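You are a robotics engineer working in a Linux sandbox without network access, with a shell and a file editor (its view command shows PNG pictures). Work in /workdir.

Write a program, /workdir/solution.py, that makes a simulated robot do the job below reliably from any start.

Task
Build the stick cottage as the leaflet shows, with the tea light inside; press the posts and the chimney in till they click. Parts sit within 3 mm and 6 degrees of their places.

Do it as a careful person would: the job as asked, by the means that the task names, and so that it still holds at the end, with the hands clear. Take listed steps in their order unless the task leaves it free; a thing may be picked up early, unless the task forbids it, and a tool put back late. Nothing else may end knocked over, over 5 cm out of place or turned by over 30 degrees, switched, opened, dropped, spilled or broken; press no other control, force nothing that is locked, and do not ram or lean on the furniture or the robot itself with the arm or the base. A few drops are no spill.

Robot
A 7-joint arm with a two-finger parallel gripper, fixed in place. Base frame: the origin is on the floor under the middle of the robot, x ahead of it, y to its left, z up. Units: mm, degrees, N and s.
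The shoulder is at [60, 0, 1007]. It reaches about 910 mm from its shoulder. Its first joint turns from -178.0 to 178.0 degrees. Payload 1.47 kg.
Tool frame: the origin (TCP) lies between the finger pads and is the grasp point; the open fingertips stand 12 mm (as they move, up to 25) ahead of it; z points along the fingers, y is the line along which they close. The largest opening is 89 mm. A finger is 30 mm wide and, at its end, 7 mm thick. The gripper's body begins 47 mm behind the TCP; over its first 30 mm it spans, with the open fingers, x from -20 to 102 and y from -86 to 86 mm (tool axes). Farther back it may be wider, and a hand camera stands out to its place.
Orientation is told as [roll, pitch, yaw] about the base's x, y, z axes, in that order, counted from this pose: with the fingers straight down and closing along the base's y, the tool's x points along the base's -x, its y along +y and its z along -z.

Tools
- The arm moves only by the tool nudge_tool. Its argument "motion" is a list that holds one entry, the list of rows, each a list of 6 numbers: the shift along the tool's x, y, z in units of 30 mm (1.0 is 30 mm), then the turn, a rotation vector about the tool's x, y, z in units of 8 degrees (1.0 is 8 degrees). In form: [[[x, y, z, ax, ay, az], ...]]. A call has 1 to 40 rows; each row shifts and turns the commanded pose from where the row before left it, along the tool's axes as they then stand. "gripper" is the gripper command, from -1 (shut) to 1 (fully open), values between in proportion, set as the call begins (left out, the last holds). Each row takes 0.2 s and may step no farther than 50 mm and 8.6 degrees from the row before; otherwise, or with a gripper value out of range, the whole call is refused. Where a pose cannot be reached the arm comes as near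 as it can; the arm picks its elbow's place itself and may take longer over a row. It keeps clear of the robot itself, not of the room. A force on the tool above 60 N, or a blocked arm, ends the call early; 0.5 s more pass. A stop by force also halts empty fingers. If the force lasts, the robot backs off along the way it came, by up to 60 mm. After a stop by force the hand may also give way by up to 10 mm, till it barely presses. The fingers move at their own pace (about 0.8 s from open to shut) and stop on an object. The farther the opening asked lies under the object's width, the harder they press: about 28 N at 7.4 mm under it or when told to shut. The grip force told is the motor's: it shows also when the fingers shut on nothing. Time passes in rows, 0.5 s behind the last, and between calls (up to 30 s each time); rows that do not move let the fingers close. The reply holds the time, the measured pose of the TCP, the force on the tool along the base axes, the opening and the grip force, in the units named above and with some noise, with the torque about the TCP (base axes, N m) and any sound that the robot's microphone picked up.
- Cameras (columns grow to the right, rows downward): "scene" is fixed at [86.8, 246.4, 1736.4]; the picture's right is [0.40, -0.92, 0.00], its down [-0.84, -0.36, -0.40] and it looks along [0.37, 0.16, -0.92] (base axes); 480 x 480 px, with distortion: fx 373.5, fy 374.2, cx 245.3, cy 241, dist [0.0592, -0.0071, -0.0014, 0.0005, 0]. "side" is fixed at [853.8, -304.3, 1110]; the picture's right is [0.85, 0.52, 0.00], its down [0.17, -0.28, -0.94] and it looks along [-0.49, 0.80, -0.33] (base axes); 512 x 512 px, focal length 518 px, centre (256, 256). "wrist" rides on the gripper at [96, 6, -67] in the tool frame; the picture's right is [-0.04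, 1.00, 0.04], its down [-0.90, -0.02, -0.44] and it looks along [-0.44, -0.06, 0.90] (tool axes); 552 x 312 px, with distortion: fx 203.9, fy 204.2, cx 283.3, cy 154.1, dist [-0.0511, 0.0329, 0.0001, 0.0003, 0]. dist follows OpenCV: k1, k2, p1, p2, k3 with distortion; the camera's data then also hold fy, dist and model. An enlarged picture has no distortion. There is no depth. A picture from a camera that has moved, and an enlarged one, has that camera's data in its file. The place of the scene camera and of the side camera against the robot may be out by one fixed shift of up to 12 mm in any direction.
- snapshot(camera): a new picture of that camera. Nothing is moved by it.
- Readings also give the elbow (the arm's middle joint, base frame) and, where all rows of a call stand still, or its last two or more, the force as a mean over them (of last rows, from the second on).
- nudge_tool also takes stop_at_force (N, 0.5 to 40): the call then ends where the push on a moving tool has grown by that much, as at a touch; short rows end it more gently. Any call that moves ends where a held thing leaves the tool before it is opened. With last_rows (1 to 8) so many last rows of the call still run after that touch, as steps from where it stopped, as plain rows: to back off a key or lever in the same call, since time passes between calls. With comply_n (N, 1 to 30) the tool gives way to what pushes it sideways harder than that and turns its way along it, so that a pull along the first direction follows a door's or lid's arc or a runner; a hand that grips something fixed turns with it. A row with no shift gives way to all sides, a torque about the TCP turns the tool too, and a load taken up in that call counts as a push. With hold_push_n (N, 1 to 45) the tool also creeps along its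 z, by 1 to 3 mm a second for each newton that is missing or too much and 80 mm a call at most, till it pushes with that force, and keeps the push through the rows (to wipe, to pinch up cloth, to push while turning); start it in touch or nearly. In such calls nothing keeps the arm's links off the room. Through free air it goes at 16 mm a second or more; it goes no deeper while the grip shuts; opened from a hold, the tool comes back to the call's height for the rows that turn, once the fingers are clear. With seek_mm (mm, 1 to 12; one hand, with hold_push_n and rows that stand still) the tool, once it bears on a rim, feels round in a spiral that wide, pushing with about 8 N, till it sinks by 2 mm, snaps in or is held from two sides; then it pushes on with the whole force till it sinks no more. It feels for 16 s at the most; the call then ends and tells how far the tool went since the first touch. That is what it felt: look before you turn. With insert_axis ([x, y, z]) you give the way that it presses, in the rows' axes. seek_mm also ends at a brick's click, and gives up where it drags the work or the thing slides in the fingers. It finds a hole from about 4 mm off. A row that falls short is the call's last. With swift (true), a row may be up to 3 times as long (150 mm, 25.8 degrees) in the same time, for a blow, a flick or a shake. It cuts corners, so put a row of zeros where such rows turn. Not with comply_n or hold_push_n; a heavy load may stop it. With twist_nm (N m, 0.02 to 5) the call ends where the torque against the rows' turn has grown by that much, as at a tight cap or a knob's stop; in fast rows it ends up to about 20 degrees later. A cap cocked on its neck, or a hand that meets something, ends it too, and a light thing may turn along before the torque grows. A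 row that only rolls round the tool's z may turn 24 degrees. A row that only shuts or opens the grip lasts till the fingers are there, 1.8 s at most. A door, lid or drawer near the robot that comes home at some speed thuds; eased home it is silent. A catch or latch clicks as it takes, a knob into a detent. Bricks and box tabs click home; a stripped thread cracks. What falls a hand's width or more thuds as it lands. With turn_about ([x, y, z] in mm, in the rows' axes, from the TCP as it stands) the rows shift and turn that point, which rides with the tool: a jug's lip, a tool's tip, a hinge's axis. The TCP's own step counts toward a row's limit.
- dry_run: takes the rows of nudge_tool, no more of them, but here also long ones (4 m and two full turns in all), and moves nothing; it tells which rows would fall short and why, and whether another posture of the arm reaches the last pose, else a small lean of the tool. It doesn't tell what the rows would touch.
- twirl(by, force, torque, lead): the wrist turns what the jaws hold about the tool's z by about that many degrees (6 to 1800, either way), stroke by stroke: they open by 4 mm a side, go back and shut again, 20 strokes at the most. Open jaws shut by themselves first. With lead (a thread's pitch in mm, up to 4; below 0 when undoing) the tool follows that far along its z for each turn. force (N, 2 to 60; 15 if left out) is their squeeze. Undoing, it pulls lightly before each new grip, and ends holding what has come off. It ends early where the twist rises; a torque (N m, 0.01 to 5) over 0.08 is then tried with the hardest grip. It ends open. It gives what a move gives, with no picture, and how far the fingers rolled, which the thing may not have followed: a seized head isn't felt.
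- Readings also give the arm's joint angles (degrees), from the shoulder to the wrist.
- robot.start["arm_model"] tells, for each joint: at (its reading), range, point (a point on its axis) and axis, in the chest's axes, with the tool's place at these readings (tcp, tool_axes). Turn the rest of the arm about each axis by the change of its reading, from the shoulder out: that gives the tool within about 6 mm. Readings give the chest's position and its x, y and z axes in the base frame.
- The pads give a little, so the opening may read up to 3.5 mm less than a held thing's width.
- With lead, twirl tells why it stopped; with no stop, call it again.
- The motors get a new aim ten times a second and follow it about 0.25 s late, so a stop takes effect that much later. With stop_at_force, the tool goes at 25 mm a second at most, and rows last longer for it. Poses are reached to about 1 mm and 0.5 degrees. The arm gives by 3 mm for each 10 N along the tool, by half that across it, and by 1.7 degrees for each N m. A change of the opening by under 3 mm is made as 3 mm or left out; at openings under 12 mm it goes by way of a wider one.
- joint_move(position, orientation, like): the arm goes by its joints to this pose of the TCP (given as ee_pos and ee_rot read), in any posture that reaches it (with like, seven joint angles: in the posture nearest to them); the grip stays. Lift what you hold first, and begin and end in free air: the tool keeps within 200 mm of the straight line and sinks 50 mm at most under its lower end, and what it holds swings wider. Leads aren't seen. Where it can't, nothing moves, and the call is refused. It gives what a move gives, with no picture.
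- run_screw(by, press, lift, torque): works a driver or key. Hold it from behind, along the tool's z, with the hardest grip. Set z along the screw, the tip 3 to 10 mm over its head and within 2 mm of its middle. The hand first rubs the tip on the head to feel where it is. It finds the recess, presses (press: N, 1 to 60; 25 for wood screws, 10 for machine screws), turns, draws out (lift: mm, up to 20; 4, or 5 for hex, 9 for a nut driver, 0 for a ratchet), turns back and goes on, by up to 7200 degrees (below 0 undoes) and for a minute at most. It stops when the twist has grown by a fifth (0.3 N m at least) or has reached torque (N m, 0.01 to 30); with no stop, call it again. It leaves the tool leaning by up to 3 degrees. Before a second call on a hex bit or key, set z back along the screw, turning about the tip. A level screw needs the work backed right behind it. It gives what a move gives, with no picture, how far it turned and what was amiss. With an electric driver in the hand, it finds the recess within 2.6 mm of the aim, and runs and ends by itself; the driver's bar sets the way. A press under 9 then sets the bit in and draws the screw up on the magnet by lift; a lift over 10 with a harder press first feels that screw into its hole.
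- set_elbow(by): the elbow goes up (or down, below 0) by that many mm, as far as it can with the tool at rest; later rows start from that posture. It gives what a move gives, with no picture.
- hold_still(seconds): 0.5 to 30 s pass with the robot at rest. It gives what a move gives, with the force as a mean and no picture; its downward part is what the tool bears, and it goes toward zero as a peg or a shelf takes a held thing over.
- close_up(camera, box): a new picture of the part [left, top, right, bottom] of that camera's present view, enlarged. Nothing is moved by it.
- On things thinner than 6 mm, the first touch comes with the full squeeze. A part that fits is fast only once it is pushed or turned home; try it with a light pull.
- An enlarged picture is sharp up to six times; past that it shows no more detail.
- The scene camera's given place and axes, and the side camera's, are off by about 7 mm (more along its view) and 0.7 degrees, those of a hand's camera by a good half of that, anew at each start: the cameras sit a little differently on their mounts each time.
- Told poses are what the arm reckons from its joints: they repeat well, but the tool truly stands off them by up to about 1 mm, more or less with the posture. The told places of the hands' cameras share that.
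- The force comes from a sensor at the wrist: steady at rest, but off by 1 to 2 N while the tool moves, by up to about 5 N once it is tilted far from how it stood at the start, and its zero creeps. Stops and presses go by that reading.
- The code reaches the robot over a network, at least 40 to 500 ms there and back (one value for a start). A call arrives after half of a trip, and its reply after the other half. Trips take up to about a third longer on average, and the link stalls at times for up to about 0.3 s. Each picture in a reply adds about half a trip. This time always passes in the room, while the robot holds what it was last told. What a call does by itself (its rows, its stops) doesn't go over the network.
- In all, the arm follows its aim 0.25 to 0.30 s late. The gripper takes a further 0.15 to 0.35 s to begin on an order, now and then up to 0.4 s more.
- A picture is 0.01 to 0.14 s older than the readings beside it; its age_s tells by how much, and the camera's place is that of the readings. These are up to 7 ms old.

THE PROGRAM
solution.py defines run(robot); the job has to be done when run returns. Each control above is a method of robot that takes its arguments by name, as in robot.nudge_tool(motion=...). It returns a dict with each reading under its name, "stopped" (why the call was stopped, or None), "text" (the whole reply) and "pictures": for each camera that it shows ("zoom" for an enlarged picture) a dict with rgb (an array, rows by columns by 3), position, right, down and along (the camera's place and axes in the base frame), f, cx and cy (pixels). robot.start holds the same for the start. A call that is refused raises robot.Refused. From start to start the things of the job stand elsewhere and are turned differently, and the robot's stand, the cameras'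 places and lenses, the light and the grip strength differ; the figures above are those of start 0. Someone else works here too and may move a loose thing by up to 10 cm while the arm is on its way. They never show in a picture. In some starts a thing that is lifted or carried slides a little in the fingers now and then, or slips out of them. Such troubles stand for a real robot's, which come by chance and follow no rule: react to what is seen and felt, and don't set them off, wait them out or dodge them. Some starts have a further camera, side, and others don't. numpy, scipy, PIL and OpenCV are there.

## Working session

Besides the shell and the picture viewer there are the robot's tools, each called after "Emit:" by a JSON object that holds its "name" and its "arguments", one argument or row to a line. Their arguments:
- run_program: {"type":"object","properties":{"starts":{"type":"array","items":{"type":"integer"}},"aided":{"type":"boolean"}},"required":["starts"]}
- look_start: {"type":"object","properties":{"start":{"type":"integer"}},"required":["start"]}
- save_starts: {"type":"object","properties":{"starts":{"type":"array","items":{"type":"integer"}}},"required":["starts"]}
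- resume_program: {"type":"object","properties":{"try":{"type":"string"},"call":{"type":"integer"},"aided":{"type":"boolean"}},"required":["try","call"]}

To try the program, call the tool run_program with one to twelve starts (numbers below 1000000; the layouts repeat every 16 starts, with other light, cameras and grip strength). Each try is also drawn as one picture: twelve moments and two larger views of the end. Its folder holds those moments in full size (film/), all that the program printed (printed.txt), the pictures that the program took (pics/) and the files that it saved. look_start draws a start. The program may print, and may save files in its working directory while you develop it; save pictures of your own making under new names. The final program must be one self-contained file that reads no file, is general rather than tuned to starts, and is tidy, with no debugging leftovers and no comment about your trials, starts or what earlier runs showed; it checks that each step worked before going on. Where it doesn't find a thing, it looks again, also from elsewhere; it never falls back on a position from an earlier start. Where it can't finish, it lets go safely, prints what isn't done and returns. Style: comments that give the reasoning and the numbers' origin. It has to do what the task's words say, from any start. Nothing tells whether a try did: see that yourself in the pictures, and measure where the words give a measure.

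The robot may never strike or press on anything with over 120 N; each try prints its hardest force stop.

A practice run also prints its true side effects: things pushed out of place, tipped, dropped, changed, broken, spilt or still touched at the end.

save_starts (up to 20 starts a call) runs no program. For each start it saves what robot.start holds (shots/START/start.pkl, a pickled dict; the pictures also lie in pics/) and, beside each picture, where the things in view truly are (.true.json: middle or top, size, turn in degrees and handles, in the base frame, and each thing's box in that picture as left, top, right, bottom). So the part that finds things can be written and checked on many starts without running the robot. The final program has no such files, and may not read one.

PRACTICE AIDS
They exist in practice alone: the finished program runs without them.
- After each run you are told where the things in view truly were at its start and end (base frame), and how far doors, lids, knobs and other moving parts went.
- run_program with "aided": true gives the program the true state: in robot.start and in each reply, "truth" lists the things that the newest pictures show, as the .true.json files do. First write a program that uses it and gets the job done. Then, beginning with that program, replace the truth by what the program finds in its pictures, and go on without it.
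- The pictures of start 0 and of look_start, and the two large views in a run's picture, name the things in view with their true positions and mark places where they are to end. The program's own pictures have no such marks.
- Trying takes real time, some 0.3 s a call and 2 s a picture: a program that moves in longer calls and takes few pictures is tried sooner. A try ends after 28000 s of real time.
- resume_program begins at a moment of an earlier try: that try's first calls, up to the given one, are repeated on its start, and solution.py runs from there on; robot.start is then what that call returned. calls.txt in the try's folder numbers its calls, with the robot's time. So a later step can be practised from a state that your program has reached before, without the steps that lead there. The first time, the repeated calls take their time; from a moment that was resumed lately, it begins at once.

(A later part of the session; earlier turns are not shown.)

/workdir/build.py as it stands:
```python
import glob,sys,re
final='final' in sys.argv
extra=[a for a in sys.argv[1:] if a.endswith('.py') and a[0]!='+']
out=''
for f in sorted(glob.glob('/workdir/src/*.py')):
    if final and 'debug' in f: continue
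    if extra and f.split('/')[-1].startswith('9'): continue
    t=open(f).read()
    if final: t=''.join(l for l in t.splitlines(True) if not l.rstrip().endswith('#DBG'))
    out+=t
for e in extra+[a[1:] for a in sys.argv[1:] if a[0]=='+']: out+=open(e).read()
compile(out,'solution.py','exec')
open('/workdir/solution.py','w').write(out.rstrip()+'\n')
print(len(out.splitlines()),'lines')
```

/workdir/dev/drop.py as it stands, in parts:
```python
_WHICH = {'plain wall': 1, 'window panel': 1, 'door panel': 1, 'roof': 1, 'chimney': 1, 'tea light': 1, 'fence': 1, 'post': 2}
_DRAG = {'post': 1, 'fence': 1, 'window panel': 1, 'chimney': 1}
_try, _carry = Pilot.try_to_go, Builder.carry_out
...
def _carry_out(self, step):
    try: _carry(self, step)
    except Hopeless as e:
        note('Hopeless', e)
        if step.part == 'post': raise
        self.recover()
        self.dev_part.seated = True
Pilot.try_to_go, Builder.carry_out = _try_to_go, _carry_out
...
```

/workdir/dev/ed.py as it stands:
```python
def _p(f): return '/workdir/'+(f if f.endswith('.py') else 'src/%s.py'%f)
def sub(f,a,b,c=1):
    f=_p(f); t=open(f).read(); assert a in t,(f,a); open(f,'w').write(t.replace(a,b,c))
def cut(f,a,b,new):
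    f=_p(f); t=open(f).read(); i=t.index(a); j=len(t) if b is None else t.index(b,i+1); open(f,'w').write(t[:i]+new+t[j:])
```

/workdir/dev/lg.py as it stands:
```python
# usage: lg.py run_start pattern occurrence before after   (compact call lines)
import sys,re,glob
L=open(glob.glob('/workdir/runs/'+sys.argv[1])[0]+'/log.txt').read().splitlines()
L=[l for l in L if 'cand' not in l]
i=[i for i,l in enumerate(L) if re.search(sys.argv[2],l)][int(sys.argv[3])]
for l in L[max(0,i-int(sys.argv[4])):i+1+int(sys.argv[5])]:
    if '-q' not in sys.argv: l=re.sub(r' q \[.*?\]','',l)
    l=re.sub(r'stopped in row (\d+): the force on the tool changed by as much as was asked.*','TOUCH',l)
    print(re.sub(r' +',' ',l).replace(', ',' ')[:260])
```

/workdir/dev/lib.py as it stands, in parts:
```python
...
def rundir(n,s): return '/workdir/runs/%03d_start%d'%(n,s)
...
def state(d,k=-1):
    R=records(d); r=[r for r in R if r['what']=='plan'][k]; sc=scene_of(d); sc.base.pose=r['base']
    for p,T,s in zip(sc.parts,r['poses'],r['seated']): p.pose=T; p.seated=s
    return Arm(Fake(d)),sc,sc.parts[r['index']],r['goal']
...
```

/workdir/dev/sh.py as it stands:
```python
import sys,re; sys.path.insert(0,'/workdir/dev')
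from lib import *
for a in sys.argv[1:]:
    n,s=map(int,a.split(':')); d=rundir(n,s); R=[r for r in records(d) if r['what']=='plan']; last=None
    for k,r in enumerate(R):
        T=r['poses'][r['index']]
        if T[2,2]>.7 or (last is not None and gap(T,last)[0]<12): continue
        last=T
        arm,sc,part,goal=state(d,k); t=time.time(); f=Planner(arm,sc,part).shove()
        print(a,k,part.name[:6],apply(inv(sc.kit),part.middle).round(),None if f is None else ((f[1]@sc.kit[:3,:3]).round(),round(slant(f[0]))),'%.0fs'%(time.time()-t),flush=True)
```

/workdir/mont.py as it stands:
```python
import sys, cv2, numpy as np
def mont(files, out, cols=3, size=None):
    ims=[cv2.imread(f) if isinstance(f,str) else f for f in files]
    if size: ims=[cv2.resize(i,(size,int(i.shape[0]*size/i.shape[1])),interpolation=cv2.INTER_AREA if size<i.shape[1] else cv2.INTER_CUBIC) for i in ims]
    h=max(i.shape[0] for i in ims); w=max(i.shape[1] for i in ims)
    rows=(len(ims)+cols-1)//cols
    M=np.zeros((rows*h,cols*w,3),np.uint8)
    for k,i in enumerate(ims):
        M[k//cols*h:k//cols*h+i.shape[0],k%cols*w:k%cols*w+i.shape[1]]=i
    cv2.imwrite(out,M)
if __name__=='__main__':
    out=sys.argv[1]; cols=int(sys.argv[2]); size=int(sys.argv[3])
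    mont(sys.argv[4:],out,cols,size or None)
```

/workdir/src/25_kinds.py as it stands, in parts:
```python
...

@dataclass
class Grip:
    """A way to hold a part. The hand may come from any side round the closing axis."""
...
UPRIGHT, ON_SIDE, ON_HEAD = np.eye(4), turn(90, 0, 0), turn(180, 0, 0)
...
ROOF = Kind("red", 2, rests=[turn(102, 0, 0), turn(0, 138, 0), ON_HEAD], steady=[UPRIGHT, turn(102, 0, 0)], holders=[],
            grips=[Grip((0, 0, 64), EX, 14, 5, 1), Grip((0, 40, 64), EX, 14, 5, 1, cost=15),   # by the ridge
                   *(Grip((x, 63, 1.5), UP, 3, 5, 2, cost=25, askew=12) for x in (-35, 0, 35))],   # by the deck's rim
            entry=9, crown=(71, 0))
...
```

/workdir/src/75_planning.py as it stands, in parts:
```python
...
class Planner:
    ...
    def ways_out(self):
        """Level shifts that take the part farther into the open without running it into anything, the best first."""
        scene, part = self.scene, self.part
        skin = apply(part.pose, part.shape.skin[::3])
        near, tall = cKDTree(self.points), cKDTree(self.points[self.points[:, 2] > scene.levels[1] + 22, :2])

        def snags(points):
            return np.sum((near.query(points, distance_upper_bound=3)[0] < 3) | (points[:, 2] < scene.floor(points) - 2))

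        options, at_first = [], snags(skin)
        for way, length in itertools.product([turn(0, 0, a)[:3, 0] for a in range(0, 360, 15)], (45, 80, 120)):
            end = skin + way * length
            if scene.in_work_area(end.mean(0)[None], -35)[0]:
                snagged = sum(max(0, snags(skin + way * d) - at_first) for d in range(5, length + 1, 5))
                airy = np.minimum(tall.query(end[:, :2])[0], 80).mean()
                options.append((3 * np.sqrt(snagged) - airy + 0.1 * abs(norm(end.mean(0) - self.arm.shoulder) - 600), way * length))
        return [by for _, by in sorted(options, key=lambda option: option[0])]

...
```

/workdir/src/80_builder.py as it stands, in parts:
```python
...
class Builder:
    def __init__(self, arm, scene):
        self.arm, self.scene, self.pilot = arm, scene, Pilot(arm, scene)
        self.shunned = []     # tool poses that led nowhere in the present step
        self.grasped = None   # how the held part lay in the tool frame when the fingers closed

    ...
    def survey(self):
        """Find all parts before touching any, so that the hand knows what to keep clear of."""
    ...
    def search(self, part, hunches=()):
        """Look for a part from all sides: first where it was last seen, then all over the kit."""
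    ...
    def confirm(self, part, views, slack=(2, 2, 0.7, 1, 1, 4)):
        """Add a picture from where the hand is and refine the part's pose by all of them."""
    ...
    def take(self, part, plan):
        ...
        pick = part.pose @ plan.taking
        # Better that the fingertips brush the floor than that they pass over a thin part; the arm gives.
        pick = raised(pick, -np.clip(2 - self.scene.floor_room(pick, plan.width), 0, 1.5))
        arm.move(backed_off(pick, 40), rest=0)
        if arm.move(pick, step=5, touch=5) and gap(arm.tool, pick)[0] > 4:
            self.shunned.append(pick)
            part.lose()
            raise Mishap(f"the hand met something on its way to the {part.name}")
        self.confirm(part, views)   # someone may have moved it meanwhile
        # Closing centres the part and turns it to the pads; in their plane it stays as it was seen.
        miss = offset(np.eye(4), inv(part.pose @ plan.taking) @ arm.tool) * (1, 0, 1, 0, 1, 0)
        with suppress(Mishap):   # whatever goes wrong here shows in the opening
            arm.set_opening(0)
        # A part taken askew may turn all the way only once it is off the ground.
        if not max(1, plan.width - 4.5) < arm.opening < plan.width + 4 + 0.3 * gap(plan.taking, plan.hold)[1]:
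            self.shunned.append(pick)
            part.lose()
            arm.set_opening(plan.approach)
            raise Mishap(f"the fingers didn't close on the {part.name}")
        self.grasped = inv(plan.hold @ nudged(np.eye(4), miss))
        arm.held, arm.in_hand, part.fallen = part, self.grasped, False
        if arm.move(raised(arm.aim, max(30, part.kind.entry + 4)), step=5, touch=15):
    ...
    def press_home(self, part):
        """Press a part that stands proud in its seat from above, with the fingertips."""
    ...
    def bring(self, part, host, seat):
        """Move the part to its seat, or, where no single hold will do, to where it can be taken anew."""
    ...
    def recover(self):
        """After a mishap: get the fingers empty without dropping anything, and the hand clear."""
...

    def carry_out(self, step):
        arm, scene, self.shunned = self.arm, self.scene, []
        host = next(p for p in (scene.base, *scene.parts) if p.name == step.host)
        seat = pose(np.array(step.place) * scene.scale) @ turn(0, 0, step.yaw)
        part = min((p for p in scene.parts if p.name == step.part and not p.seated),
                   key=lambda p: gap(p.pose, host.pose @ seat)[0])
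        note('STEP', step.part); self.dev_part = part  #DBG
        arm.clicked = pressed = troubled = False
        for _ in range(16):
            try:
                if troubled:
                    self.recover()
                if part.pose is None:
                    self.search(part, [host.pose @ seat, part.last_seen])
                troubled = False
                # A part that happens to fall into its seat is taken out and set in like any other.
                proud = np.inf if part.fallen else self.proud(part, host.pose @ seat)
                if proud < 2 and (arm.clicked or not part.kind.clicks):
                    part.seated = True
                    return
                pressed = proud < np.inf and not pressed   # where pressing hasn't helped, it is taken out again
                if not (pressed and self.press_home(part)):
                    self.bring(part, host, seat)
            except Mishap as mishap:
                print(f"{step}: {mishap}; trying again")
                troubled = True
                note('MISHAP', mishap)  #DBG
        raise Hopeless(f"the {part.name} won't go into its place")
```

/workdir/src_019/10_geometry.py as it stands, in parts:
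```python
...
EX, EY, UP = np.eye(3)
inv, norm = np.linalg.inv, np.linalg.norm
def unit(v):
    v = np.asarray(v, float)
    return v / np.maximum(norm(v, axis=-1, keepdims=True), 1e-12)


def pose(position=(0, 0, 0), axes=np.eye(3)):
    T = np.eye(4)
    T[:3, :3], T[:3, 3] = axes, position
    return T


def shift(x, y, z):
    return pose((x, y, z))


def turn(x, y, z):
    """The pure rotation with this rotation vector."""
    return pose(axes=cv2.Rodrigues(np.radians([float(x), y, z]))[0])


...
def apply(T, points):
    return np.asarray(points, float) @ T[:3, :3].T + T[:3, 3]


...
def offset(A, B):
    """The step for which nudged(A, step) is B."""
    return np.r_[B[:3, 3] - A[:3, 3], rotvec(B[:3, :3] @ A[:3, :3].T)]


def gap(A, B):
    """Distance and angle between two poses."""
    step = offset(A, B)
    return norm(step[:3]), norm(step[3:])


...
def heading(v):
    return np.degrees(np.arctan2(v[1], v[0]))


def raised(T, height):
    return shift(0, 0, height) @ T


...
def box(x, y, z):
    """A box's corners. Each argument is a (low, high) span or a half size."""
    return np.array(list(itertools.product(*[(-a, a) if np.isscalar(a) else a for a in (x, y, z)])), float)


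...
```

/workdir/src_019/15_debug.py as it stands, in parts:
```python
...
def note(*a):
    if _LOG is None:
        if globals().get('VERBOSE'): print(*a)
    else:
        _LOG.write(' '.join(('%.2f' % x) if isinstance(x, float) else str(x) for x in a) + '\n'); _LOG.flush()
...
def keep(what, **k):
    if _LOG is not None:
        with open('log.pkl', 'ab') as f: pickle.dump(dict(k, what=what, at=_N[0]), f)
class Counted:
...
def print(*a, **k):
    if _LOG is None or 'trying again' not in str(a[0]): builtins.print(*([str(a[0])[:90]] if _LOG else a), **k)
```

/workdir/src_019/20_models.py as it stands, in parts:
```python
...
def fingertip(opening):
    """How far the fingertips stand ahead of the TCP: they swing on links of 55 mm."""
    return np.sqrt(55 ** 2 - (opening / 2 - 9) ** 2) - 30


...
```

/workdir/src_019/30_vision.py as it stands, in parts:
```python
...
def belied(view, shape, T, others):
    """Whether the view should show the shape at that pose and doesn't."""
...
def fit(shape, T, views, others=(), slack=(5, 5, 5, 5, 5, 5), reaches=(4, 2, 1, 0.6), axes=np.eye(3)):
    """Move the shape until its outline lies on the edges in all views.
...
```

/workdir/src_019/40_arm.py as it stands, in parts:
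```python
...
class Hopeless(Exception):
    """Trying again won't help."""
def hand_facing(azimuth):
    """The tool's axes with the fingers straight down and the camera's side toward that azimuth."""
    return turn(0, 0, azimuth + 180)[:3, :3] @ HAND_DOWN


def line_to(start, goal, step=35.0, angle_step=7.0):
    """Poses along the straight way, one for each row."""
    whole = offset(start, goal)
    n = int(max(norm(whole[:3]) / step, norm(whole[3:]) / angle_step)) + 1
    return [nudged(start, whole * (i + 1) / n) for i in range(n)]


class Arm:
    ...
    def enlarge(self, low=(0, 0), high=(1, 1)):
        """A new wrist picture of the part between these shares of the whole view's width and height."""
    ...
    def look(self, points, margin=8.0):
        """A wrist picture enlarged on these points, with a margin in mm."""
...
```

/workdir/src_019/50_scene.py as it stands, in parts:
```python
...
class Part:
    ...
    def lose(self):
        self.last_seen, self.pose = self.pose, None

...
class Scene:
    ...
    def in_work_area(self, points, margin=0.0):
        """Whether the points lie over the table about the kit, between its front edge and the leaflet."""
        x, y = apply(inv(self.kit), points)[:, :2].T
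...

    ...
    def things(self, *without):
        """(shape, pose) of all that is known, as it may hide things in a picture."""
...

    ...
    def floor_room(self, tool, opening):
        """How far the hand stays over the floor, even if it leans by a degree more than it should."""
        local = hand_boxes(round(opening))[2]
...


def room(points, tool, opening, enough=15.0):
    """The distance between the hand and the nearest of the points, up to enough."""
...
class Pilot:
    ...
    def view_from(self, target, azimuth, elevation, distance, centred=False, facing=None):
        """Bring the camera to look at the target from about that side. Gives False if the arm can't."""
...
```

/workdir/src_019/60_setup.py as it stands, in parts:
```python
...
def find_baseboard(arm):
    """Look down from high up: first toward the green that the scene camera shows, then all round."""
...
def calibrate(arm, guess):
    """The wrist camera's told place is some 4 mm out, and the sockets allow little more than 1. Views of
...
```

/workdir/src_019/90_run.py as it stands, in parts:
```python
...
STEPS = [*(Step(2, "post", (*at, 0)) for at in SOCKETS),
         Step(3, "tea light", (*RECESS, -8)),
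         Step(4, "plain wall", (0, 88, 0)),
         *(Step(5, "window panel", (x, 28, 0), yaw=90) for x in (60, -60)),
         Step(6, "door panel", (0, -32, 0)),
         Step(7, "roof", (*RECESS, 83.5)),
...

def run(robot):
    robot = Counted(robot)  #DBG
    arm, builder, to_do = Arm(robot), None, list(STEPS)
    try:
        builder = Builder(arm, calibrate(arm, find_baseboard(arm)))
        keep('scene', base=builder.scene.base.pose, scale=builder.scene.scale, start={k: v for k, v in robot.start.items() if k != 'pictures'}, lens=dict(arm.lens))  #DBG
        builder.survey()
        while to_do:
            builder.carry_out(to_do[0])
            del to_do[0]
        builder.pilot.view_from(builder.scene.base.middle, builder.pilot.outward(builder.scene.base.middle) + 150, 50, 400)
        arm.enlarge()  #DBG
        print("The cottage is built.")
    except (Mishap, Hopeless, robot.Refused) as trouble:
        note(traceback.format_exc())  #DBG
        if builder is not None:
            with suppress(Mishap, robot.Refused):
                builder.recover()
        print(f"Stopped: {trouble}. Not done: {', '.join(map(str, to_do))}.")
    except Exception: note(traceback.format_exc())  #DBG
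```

```bash
cd /workdir && export OMP_NUM_THREADS=1 OPENBLAS_NUM_THREADS=1 && cat > /tmp/t.py <<'E'
import sys,re; sys.path.insert(0,'/workdir/dev')
from lib import *
from collections import Counter
for s,k in ((302,14),(300,19)):
    arm,scene,part,goal=state(rundir(19,s),k); self=Planner(arm,scene,part); skin=apply(part.pose,part.shape.skin)
    K=apply(inv(scene.kit),apply(part.pose,box(54,0,(0,76))[::1])); print(np.unique(K.round(),axis=0).tolist())
    leans = (UPRIGHT, turn(0, 25, 0), turn(0, -25, 0), turn(18, 0, 0), turn(-18, 0, 0), turn(0, 45, 0))
    W=self.ways_out(); print(len(W))
    for by in W[:30:2]:
        C=Counter()
        for lean,side in itertools.product(leans,(90, -90, 0, 180, 45, -45, 135, -135)):
            way = unit(by)
            T = pose(self.part.middle, hand_facing(heading(way) + side)) @ lean @ shift(0, 0, -fingertip(0))
            for _ in range(50):
                T = pose(-3 * way) @ T
                T = raised(T, 0.5 - scene.floor_room(T, 0))
                if all(room(skin,raised(T,h),0,3)>2 for h in range(0,100,6)): break
            end = pose(by) @ T
            if room(skin, pose(12 * way) @ T, 0)>0: C['miss']+=1
            elif not all(scene.floor_room(P, 0) > 0 for P in line_to(T, end, 6)): C['floor']+=1
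            elif room(scene.bounds,T,0)<2: C['leaf']+=1
            elif room(self.points,T,0)<2: C['start']+=1
            else: C['way']+=1
        print((by@scene.kit[:3,:3]).round(),dict(C))
E
python3 /tmp/t.py
```

```text
[[-74.0, 179.0, 2.0], [-49.0, 110.0, 23.0], [28.0, 212.0, -8.0], [53.0, 144.0, 13.0]]
26
[-33. -30.   0.] {'leaf': 48}
[-71. -37.   0.] {'floor': 47, 'leaf': 1}
[ 21. -40.  -0.] {'floor': 29, 'leaf': 19}
[ 10. -44.  -0.] {'floor': 29, 'leaf': 19}
[ -2. -45.  -0.] {'floor': 5, 'leaf': 43}
[ 67. -43.  -0.] {'floor': 48}
[ 54. -59.  -0.] {'floor': 48}
[-89. -81.   0.] {'floor': 48}
[-24. -76.   0.] {'floor': 48}
[ -4. -80.  -0.] {'floor': 48}
[ -65. -101.    0.] {'floor': 48}
[ -37. -114.    0.] {'floor': 48}
[  25. -117.   -0.] {'floor': 48}
[[-239.0, 190.0, -3.0], [-195.0, 93.0, 11.0], [-169.0, 221.0, -8.0], [-126.0, 123.0, 6.0]]
28
[ 20. -41.  -0.] {'leaf': 48}
[ 29. -34.  -0.] {'leaf': 48}
[-25. -37.  -0.] {'leaf': 39, 'floor': 9}
[ -3. -45.  -0.] {'leaf': 48}
[-72. -35.  -0.] {'floor': 48}
[ 15. -79.  -0.] {'floor': 48}
[ 52. -61.  -0.] {'floor': 48}
[ 66. -45.  -0.] {'floor': 48}
[-61. -52.  -0.] {'floor': 48}
[  -9. -120.   -0.] {'floor': 48}
[ -40. -113.   -0.] {'floor': 48}
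[-108.  -52.   -0.] {'floor': 48}
[-91. -78.  -0.] {'floor': 48}
[113. -40.  -0.] {'floor': 48}
```

```bash
cd /workdir && export OMP_NUM_THREADS=1 OPENBLAS_NUM_THREADS=1 && python3 - <<'E'
import sys; sys.path.insert(0,'dev')
from ed import *
sub('75_planning',"            if scene.in_work_area(end.mean(0)[None], -35)[0]:","            if all(scene.in_work_area(end.mean(0) - np.outer((15, 40), scene.kit[:3, 1]))):   # and well back from the table's edge")
E
python3 /tmp/t.py | head -40; sed -i 's/    n,s=map(int,a.split(.:.));/    n,s,*only=map(int,a.split(":"));/; s/        T=r\[.poses.\]\[r\[.index.\]\]$/&\n        if only and k not in only: continue/' dev/sh.py; python3 dev/sh.py 19:302:14 19:300:17:19
```

```text
[[-74.0, 179.0, 2.0], [-49.0, 110.0, 23.0], [28.0, 212.0, -8.0], [53.0, 144.0, 13.0]]
43
[ 43. -14.  -0.] {'floor': 19, 'leaf': 26, 'miss': 3}
[44. 10. -0.] {'leaf': 20, 'way': 7, 'start': 19, 'miss': 2}
[-78. -17.   0.] {'floor': 43, 'leaf': 5}
[80. -4. -0.] {'leaf': 14, 'way': 2, 'floor': 20, 'start': 12}
[-80.   4.   0.] {'way': 7, 'leaf': 26, 'start': 15}
[78. 17. -0.] {'leaf': 20, 'way': 7, 'start': 19, 'miss': 2}
[-44. -10.   0.] {'floor': 31, 'leaf': 17}
[120.  -6.  -0.] {'leaf': 14, 'way': 2, 'floor': 20, 'start': 12}
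[ 76. -24.  -0.] {'floor': 39, 'leaf': 6, 'miss': 3}
[ 30. -33.  -0.] {'leaf': 45, 'floor': 3}
[-24. -38.   0.] {'leaf': 48}
[-14. -43.   0.] {'leaf': 48}
[114. -37.  -0.] {'floor': 45, 'miss': 3}
[-107.  -55.    0.] {'floor': 48}
[-59. -54.   0.] {'floor': 48}
[[-239.0, 190.0, -3.0], [-195.0, 93.0, 11.0], [-169.0, 221.0, -8.0], [-126.0, 123.0, 6.0]]
45
[ 20. -41.  -0.] {'leaf': 48}
[-41. -20.  -0.] {'floor': 39, 'leaf': 9}
[ 37. -25.  -0.] {'leaf': 48}
[-15. -42.  -0.] {'leaf': 48}
[  8. -44.  -0.] {'leaf': 48}
[-44.  -8.  -0.] {'way': 4, 'leaf': 16, 'floor': 23, 'start': 5}
[-45.   3.   0.] {'way': 14, 'leaf': 22, 'start': 12}
[41. 20.  0.] {'leaf': 16, 'way': 17, 'start': 15}
[-37.  25.   0.] {'start': 28, 'way': 11, 'leaf': 9}
[-79. -15.  -0.] {'way': 4, 'leaf': 8, 'floor': 31, 'start': 5}
[ 35. -72.  -0.] {'floor': 48}
[ -6. -80.  -0.] {'floor': 48}
[ 52. -61.  -0.] {'floor': 48}
[80. -6. -0.] {'leaf': 12, 'way': 10, 'floor': 20, 'start': 6}
[ 76. -26.  -0.] {'floor': 45, 'leaf': 3}
19:302:14 14 plain  [-11. 161.   8.] (array([45., -2., -0.]), 18) 2s
19:300:17:19 17 window [-187.  152.    3.] (array([-44.,  -8.,  -0.]), 0) 8s
```

```bash
cd /workdir && export OMP_NUM_THREADS=1 OPENBLAS_NUM_THREADS=1 && python3 - <<'E'
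import sys; sys.path.insert(0,'dev')
from ed import *
sub('80_builder','''        self.confirm(part, views)   # someone may have moved it meanwhile
''','''        try:
            self.confirm(part, views)   # someone may have moved it meanwhile
        except Mishap:   # or a finger has only nudged it: then a new picture finds it close by
            part.pose = part.last_seen
            self.confirm(part, [], (2, 2, 2, 4, 4, 4))
''')
cut('80_builder','    def carry_out(self, step):',None,'''    def carry_out(self, step):
        """Work at a step until its part is seen to sit. Gives the number of mishaps on the way."""
        arm, scene, self.shunned = self.arm, self.scene, []
        host = next(p for p in (scene.base, *scene.parts) if p.name == step.host)
        seat = pose(np.array(step.place) * scene.scale) @ turn(0, 0, step.yaw)
        part = min((p for p in scene.parts if p.name == step.part and not p.seated),
                   key=lambda p: 0 if p.pose is None else gap(p.pose, host.pose @ seat)[0])
        note('STEP', step.part); self.dev_part = part  #DBG
        arm.clicked = pressed = troubled = False
        mishaps = 0
        for _ in range(24):
            try:
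                if troubled:
                    self.recover()
                if part.pose is None:
                    self.search(part, [host.pose @ seat, part.last_seen])
                troubled = False
                # A part that happens to fall into its seat is taken out and set in like any other.
                proud = np.inf if part.fallen else self.proud(part, host.pose @ seat)
                if proud < 2 and (arm.clicked or not part.kind.clicks):
                    part.seated, self.used[step] = True, part
                    return mishaps
                pressed = proud < np.inf and not pressed   # where pressing hasn't helped, it is taken out again
                if not (pressed and self.press_home(part)):
                    self.bring(part, host, seat)
            except Mishap as mishap:
                print(f"{step}: {mishap}; trying again")
                troubled, mishaps = True, mishaps + 1
                note('MISHAP', mishap)  #DBG
        raise Hopeless(f"the {part.name} won't go into its place")

    def inspect(self):
        """Look whether the parts that sit loosely are still in their places: steeply down between the walls or,
        once the roof is on, under its eaves. The step of one that is gone in two views has to be done again."""
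        scene, parts = self.scene, list(self.used.values())
        corners = np.vstack([part.corners for part in parts])
        front, elevation = heading(-scene.base.pose[:3, 1]), 42 if any(part.kind is ROOF for part in parts) else 74
        views = [self.arm.look(corners) for aside in (-35, 35)
                 if self.pilot.view_from(scene.base.middle + 50 * UP, front + aside, elevation, 330)]
        for step, part in list(self.used.items()):
            others = scene.things(part)
            T = fit(part.shape, part.pose, views, others, (1, 1, 0.3, 0.3, 0.3, 0.5), (2, 1, 0.6))[0]   # the kit creeps
            note('inspect', part.name, offset(part.pose, T))  #DBG
            if not part.kind.clicks and sum(belied(view, part.shape, T, others) for view in views) == 2:
                print(f"{step}: the {part.name} has left its place; doing it again")
                note('MISHAP left its place:', part.name)  #DBG
                part.seated = False
                part.lose()
                del self.used[step]

    def to_do(self):
        return [step for step in STEPS if step not in self.used]

    def build(self):
        """Take the steps in order. What stands is looked over after a mishap, and at the end."""
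        self.survey()
        for _ in range(len(STEPS) + 5):
            if self.carry_out(self.to_do()[0]) or not self.to_do():
                self.inspect()
            if not self.to_do():
                return
        raise Hopeless("parts keep leaving their places")


''')
sub('80_builder','''        self.shunned = []     # tool''','''        self.used = {}        # for each step that is done, its part
        self.shunned = []     # tool''')
sub('90_run','@dataclass\nclass Step','@dataclass(frozen=True)\nclass Step')
cut('90_run','def run(robot):',None,'''def run(robot):
    robot = Counted(robot)  #DBG
    arm, builder = Arm(robot), None
    try:
        builder = Builder(arm, calibrate(arm, find_baseboard(arm)))
        keep('scene', base=builder.scene.base.pose, scale=builder.scene.scale, start={k: v for k, v in robot.start.items() if k != 'pictures'}, lens=dict(arm.lens))  #DBG
        builder.build()
        arm.enlarge()  #DBG
        print("The cottage is built.")
    except (Mishap, Hopeless, robot.Refused) as trouble:
        note(traceback.format_exc())  #DBG
        if builder is not None:
            with suppress(Mishap, robot.Refused):
                builder.recover()
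        print(f"Stopped: {trouble}. Not done: {', '.join(map(str, builder.to_do() if builder else STEPS))}.")
    except Exception: note(traceback.format_exc())  #DBG
''')
sub('dev/drop.py','''    try: _carry(self, step)
''','''    try: return _carry(self, step)
''')
sub('dev/drop.py',"if step.part == 'post': raise","if step.part in ('post', 'roof'): raise")
sub('dev/drop.py',"        self.dev_part.seated = True","        self.dev_part.seated = True; STEPS.remove(step)")
sub('dev/drop.py',"_DRAG = {'post': 1, 'fence': 1, 'window panel': 1, 'chimney': 1}","_DRAG = {'fence': 1}")
E
python3 dev/lg.py 019_start303 "MISHAP the fingers didn't close on the window" 0 13 0;  python3 dev/lg.py 019_start303 "MISHAP the fingers didn't close on the tea" 0 13 0; python3 dev/lg.py 019_start303 "MISHAP the fence isn't" 0 12 0; python3 dev/lg.py 019_start303 "MISHAP the window panel isn't" 0 12 0
```

```text
PLAN window panel False 183.86 slant 60.37 43.01 askew 0.00 short 0 w 74.13
 .861 t1187/1586 [486.3 206.7 822.0] [-3.3 60.0 -62.7] F [1.3 0.5 1.3] w 78.00 
 pic 356
confirm [-3.82 -1.17 -0.69 -0.63 0.35 -0.4 ] 0.70
 shown 0.99
 .863 t1188/1587 [482.2 204.8 805.2] [-4.2 60.2 -63.9] F [1.1 0.6 1.7] w 78.00 
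 .864 t1190/1589 [479.7 203.6 765.8] [-4.6 59.7 -64.7] F [1. 0.4 1.5] w 78.00 
 pic 357
confirm [ 0.25 0.09 -1.31 -0.32 -0.34 -0.03] 0.75
 shown 0.98
 shown 0.96
 .866 t1193/1593 [485.0 204.0 773.5] [-5.6 59.9 -65.6] F [2.9 0.2 6.4] w 20.00 stopped in row 1: the held thing left the tool; the commanded pose is now the measured one 
 .867 t1196/1595 [484.8 204.2 773.6] [-5.4 59.9 -65.2] F [1.3 0.4 2.4] w 78.40 
MISHAP the fingers didn't close on the window panel
PLAN tea light True 43.51 slant 42.16 0.01 askew 0.00 short 0 w 32.76
 .465 t550/694 [543.1 461.4 824.0] [41.0 10.0 -154.0] F [-1.2 -1.1 -2.7] w 45.60 
 pic 177
confirm [0.5 0.87 0.21 0.33 0.13 1.36] 0.67
 shown 0.97
 .467 t551/695 [545.5 451.4 812.6] [41.0 10.0 -153.0] F [-0.9 -1. -2.8] w 45.60 
 .468 t554/697 [553.7 427.9 783.0] [40.5 10.2 -152.7] F [-1.2 -0.8 -2.8] w 45.60 
 pic 178
confirm [-0.12 -0.2 -0.23 1.2 0.94 -1.28] 0.78
 shown 1.00
 shown 0.99
 .470 t556/700 [553.0 429.7 786.0] [40.6 10.3 -152.6] F [-2.1 0.1 0.4] w 22.00 
 .471 t558/703 [552.9 429.7 786.0] [40.6 10.2 -152.7] F [-1.3 -0.9 -2.5] w 45.20 
MISHAP the fingers didn't close on the tea light
confirm [ 0.14 0.11 -0.23 0.09 0.24 0.2 ] 0.80
 shown 0.83
 shown 1.00
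sits [ 0.24 0.08 -0.23] 0.32
STEP fence
PLAN fence True 26.44 slant 30.05 30.01 askew 0.00 short 0 w 3.74
 dry: would fall short: row 1 (row 1: joint 7 at its end (1 is at the shoulder); short by 51.0 mm and 64.0 degrees; another posture of the arm reaches the last pose)
 .1307 t1806/2313 [492.2 313.9 904.9] [0.6 -29.8 -52.1] F [-1. -0.9 -1.8] w 14.00 
 .1308 t1809/2315 [777.5 32.3 844.1] [-0.4 -30.1 -49.4] F [-0.9 -1.2 -1.5] w 22.00 
 pic 516
confirm [-0.6 -0.34 -0.01 -0.11 0.11 1.5 ] 0.15
 shown 0.28
MISHAP the fence isn't where it was
 .588 t700/885 [664.9 365.9 895.8] [-0.3 15.0 127.6] F [-0.7 -0.9 -1.2] w 12.00 
 pic 224
confirm [-0.55 -0.71 -1.44 0.07 0.15 -0.04] 0.84
 shown 1.00
 shown 0.99
sits [-0.46 -0.76 -1.44] 0.17
STEP window panel
PLAN window panel True 0.86 slant 2.53 0.02 askew 0.00 short 0 w 2.25
 .593 t707/891 [486.7 438.5 877.8] [-2.5 0.0 -74.5] F [-0.2 -0.8 -0.3] w 20.00 
 pic 225
confirm [-0.29 -0. -0. 0.02 -0.1 0.36] 0.09
 shown 0.17
MISHAP the window panel isn't where it was
```

```bash
cd /workdir && python3 build.py && rm -rf runs/00* runs/01[0-3]_* ; df -h /workdir | tail -1
```

```text
2129 lines
/dev/vda        252G  5.2G   76G   7% /
```

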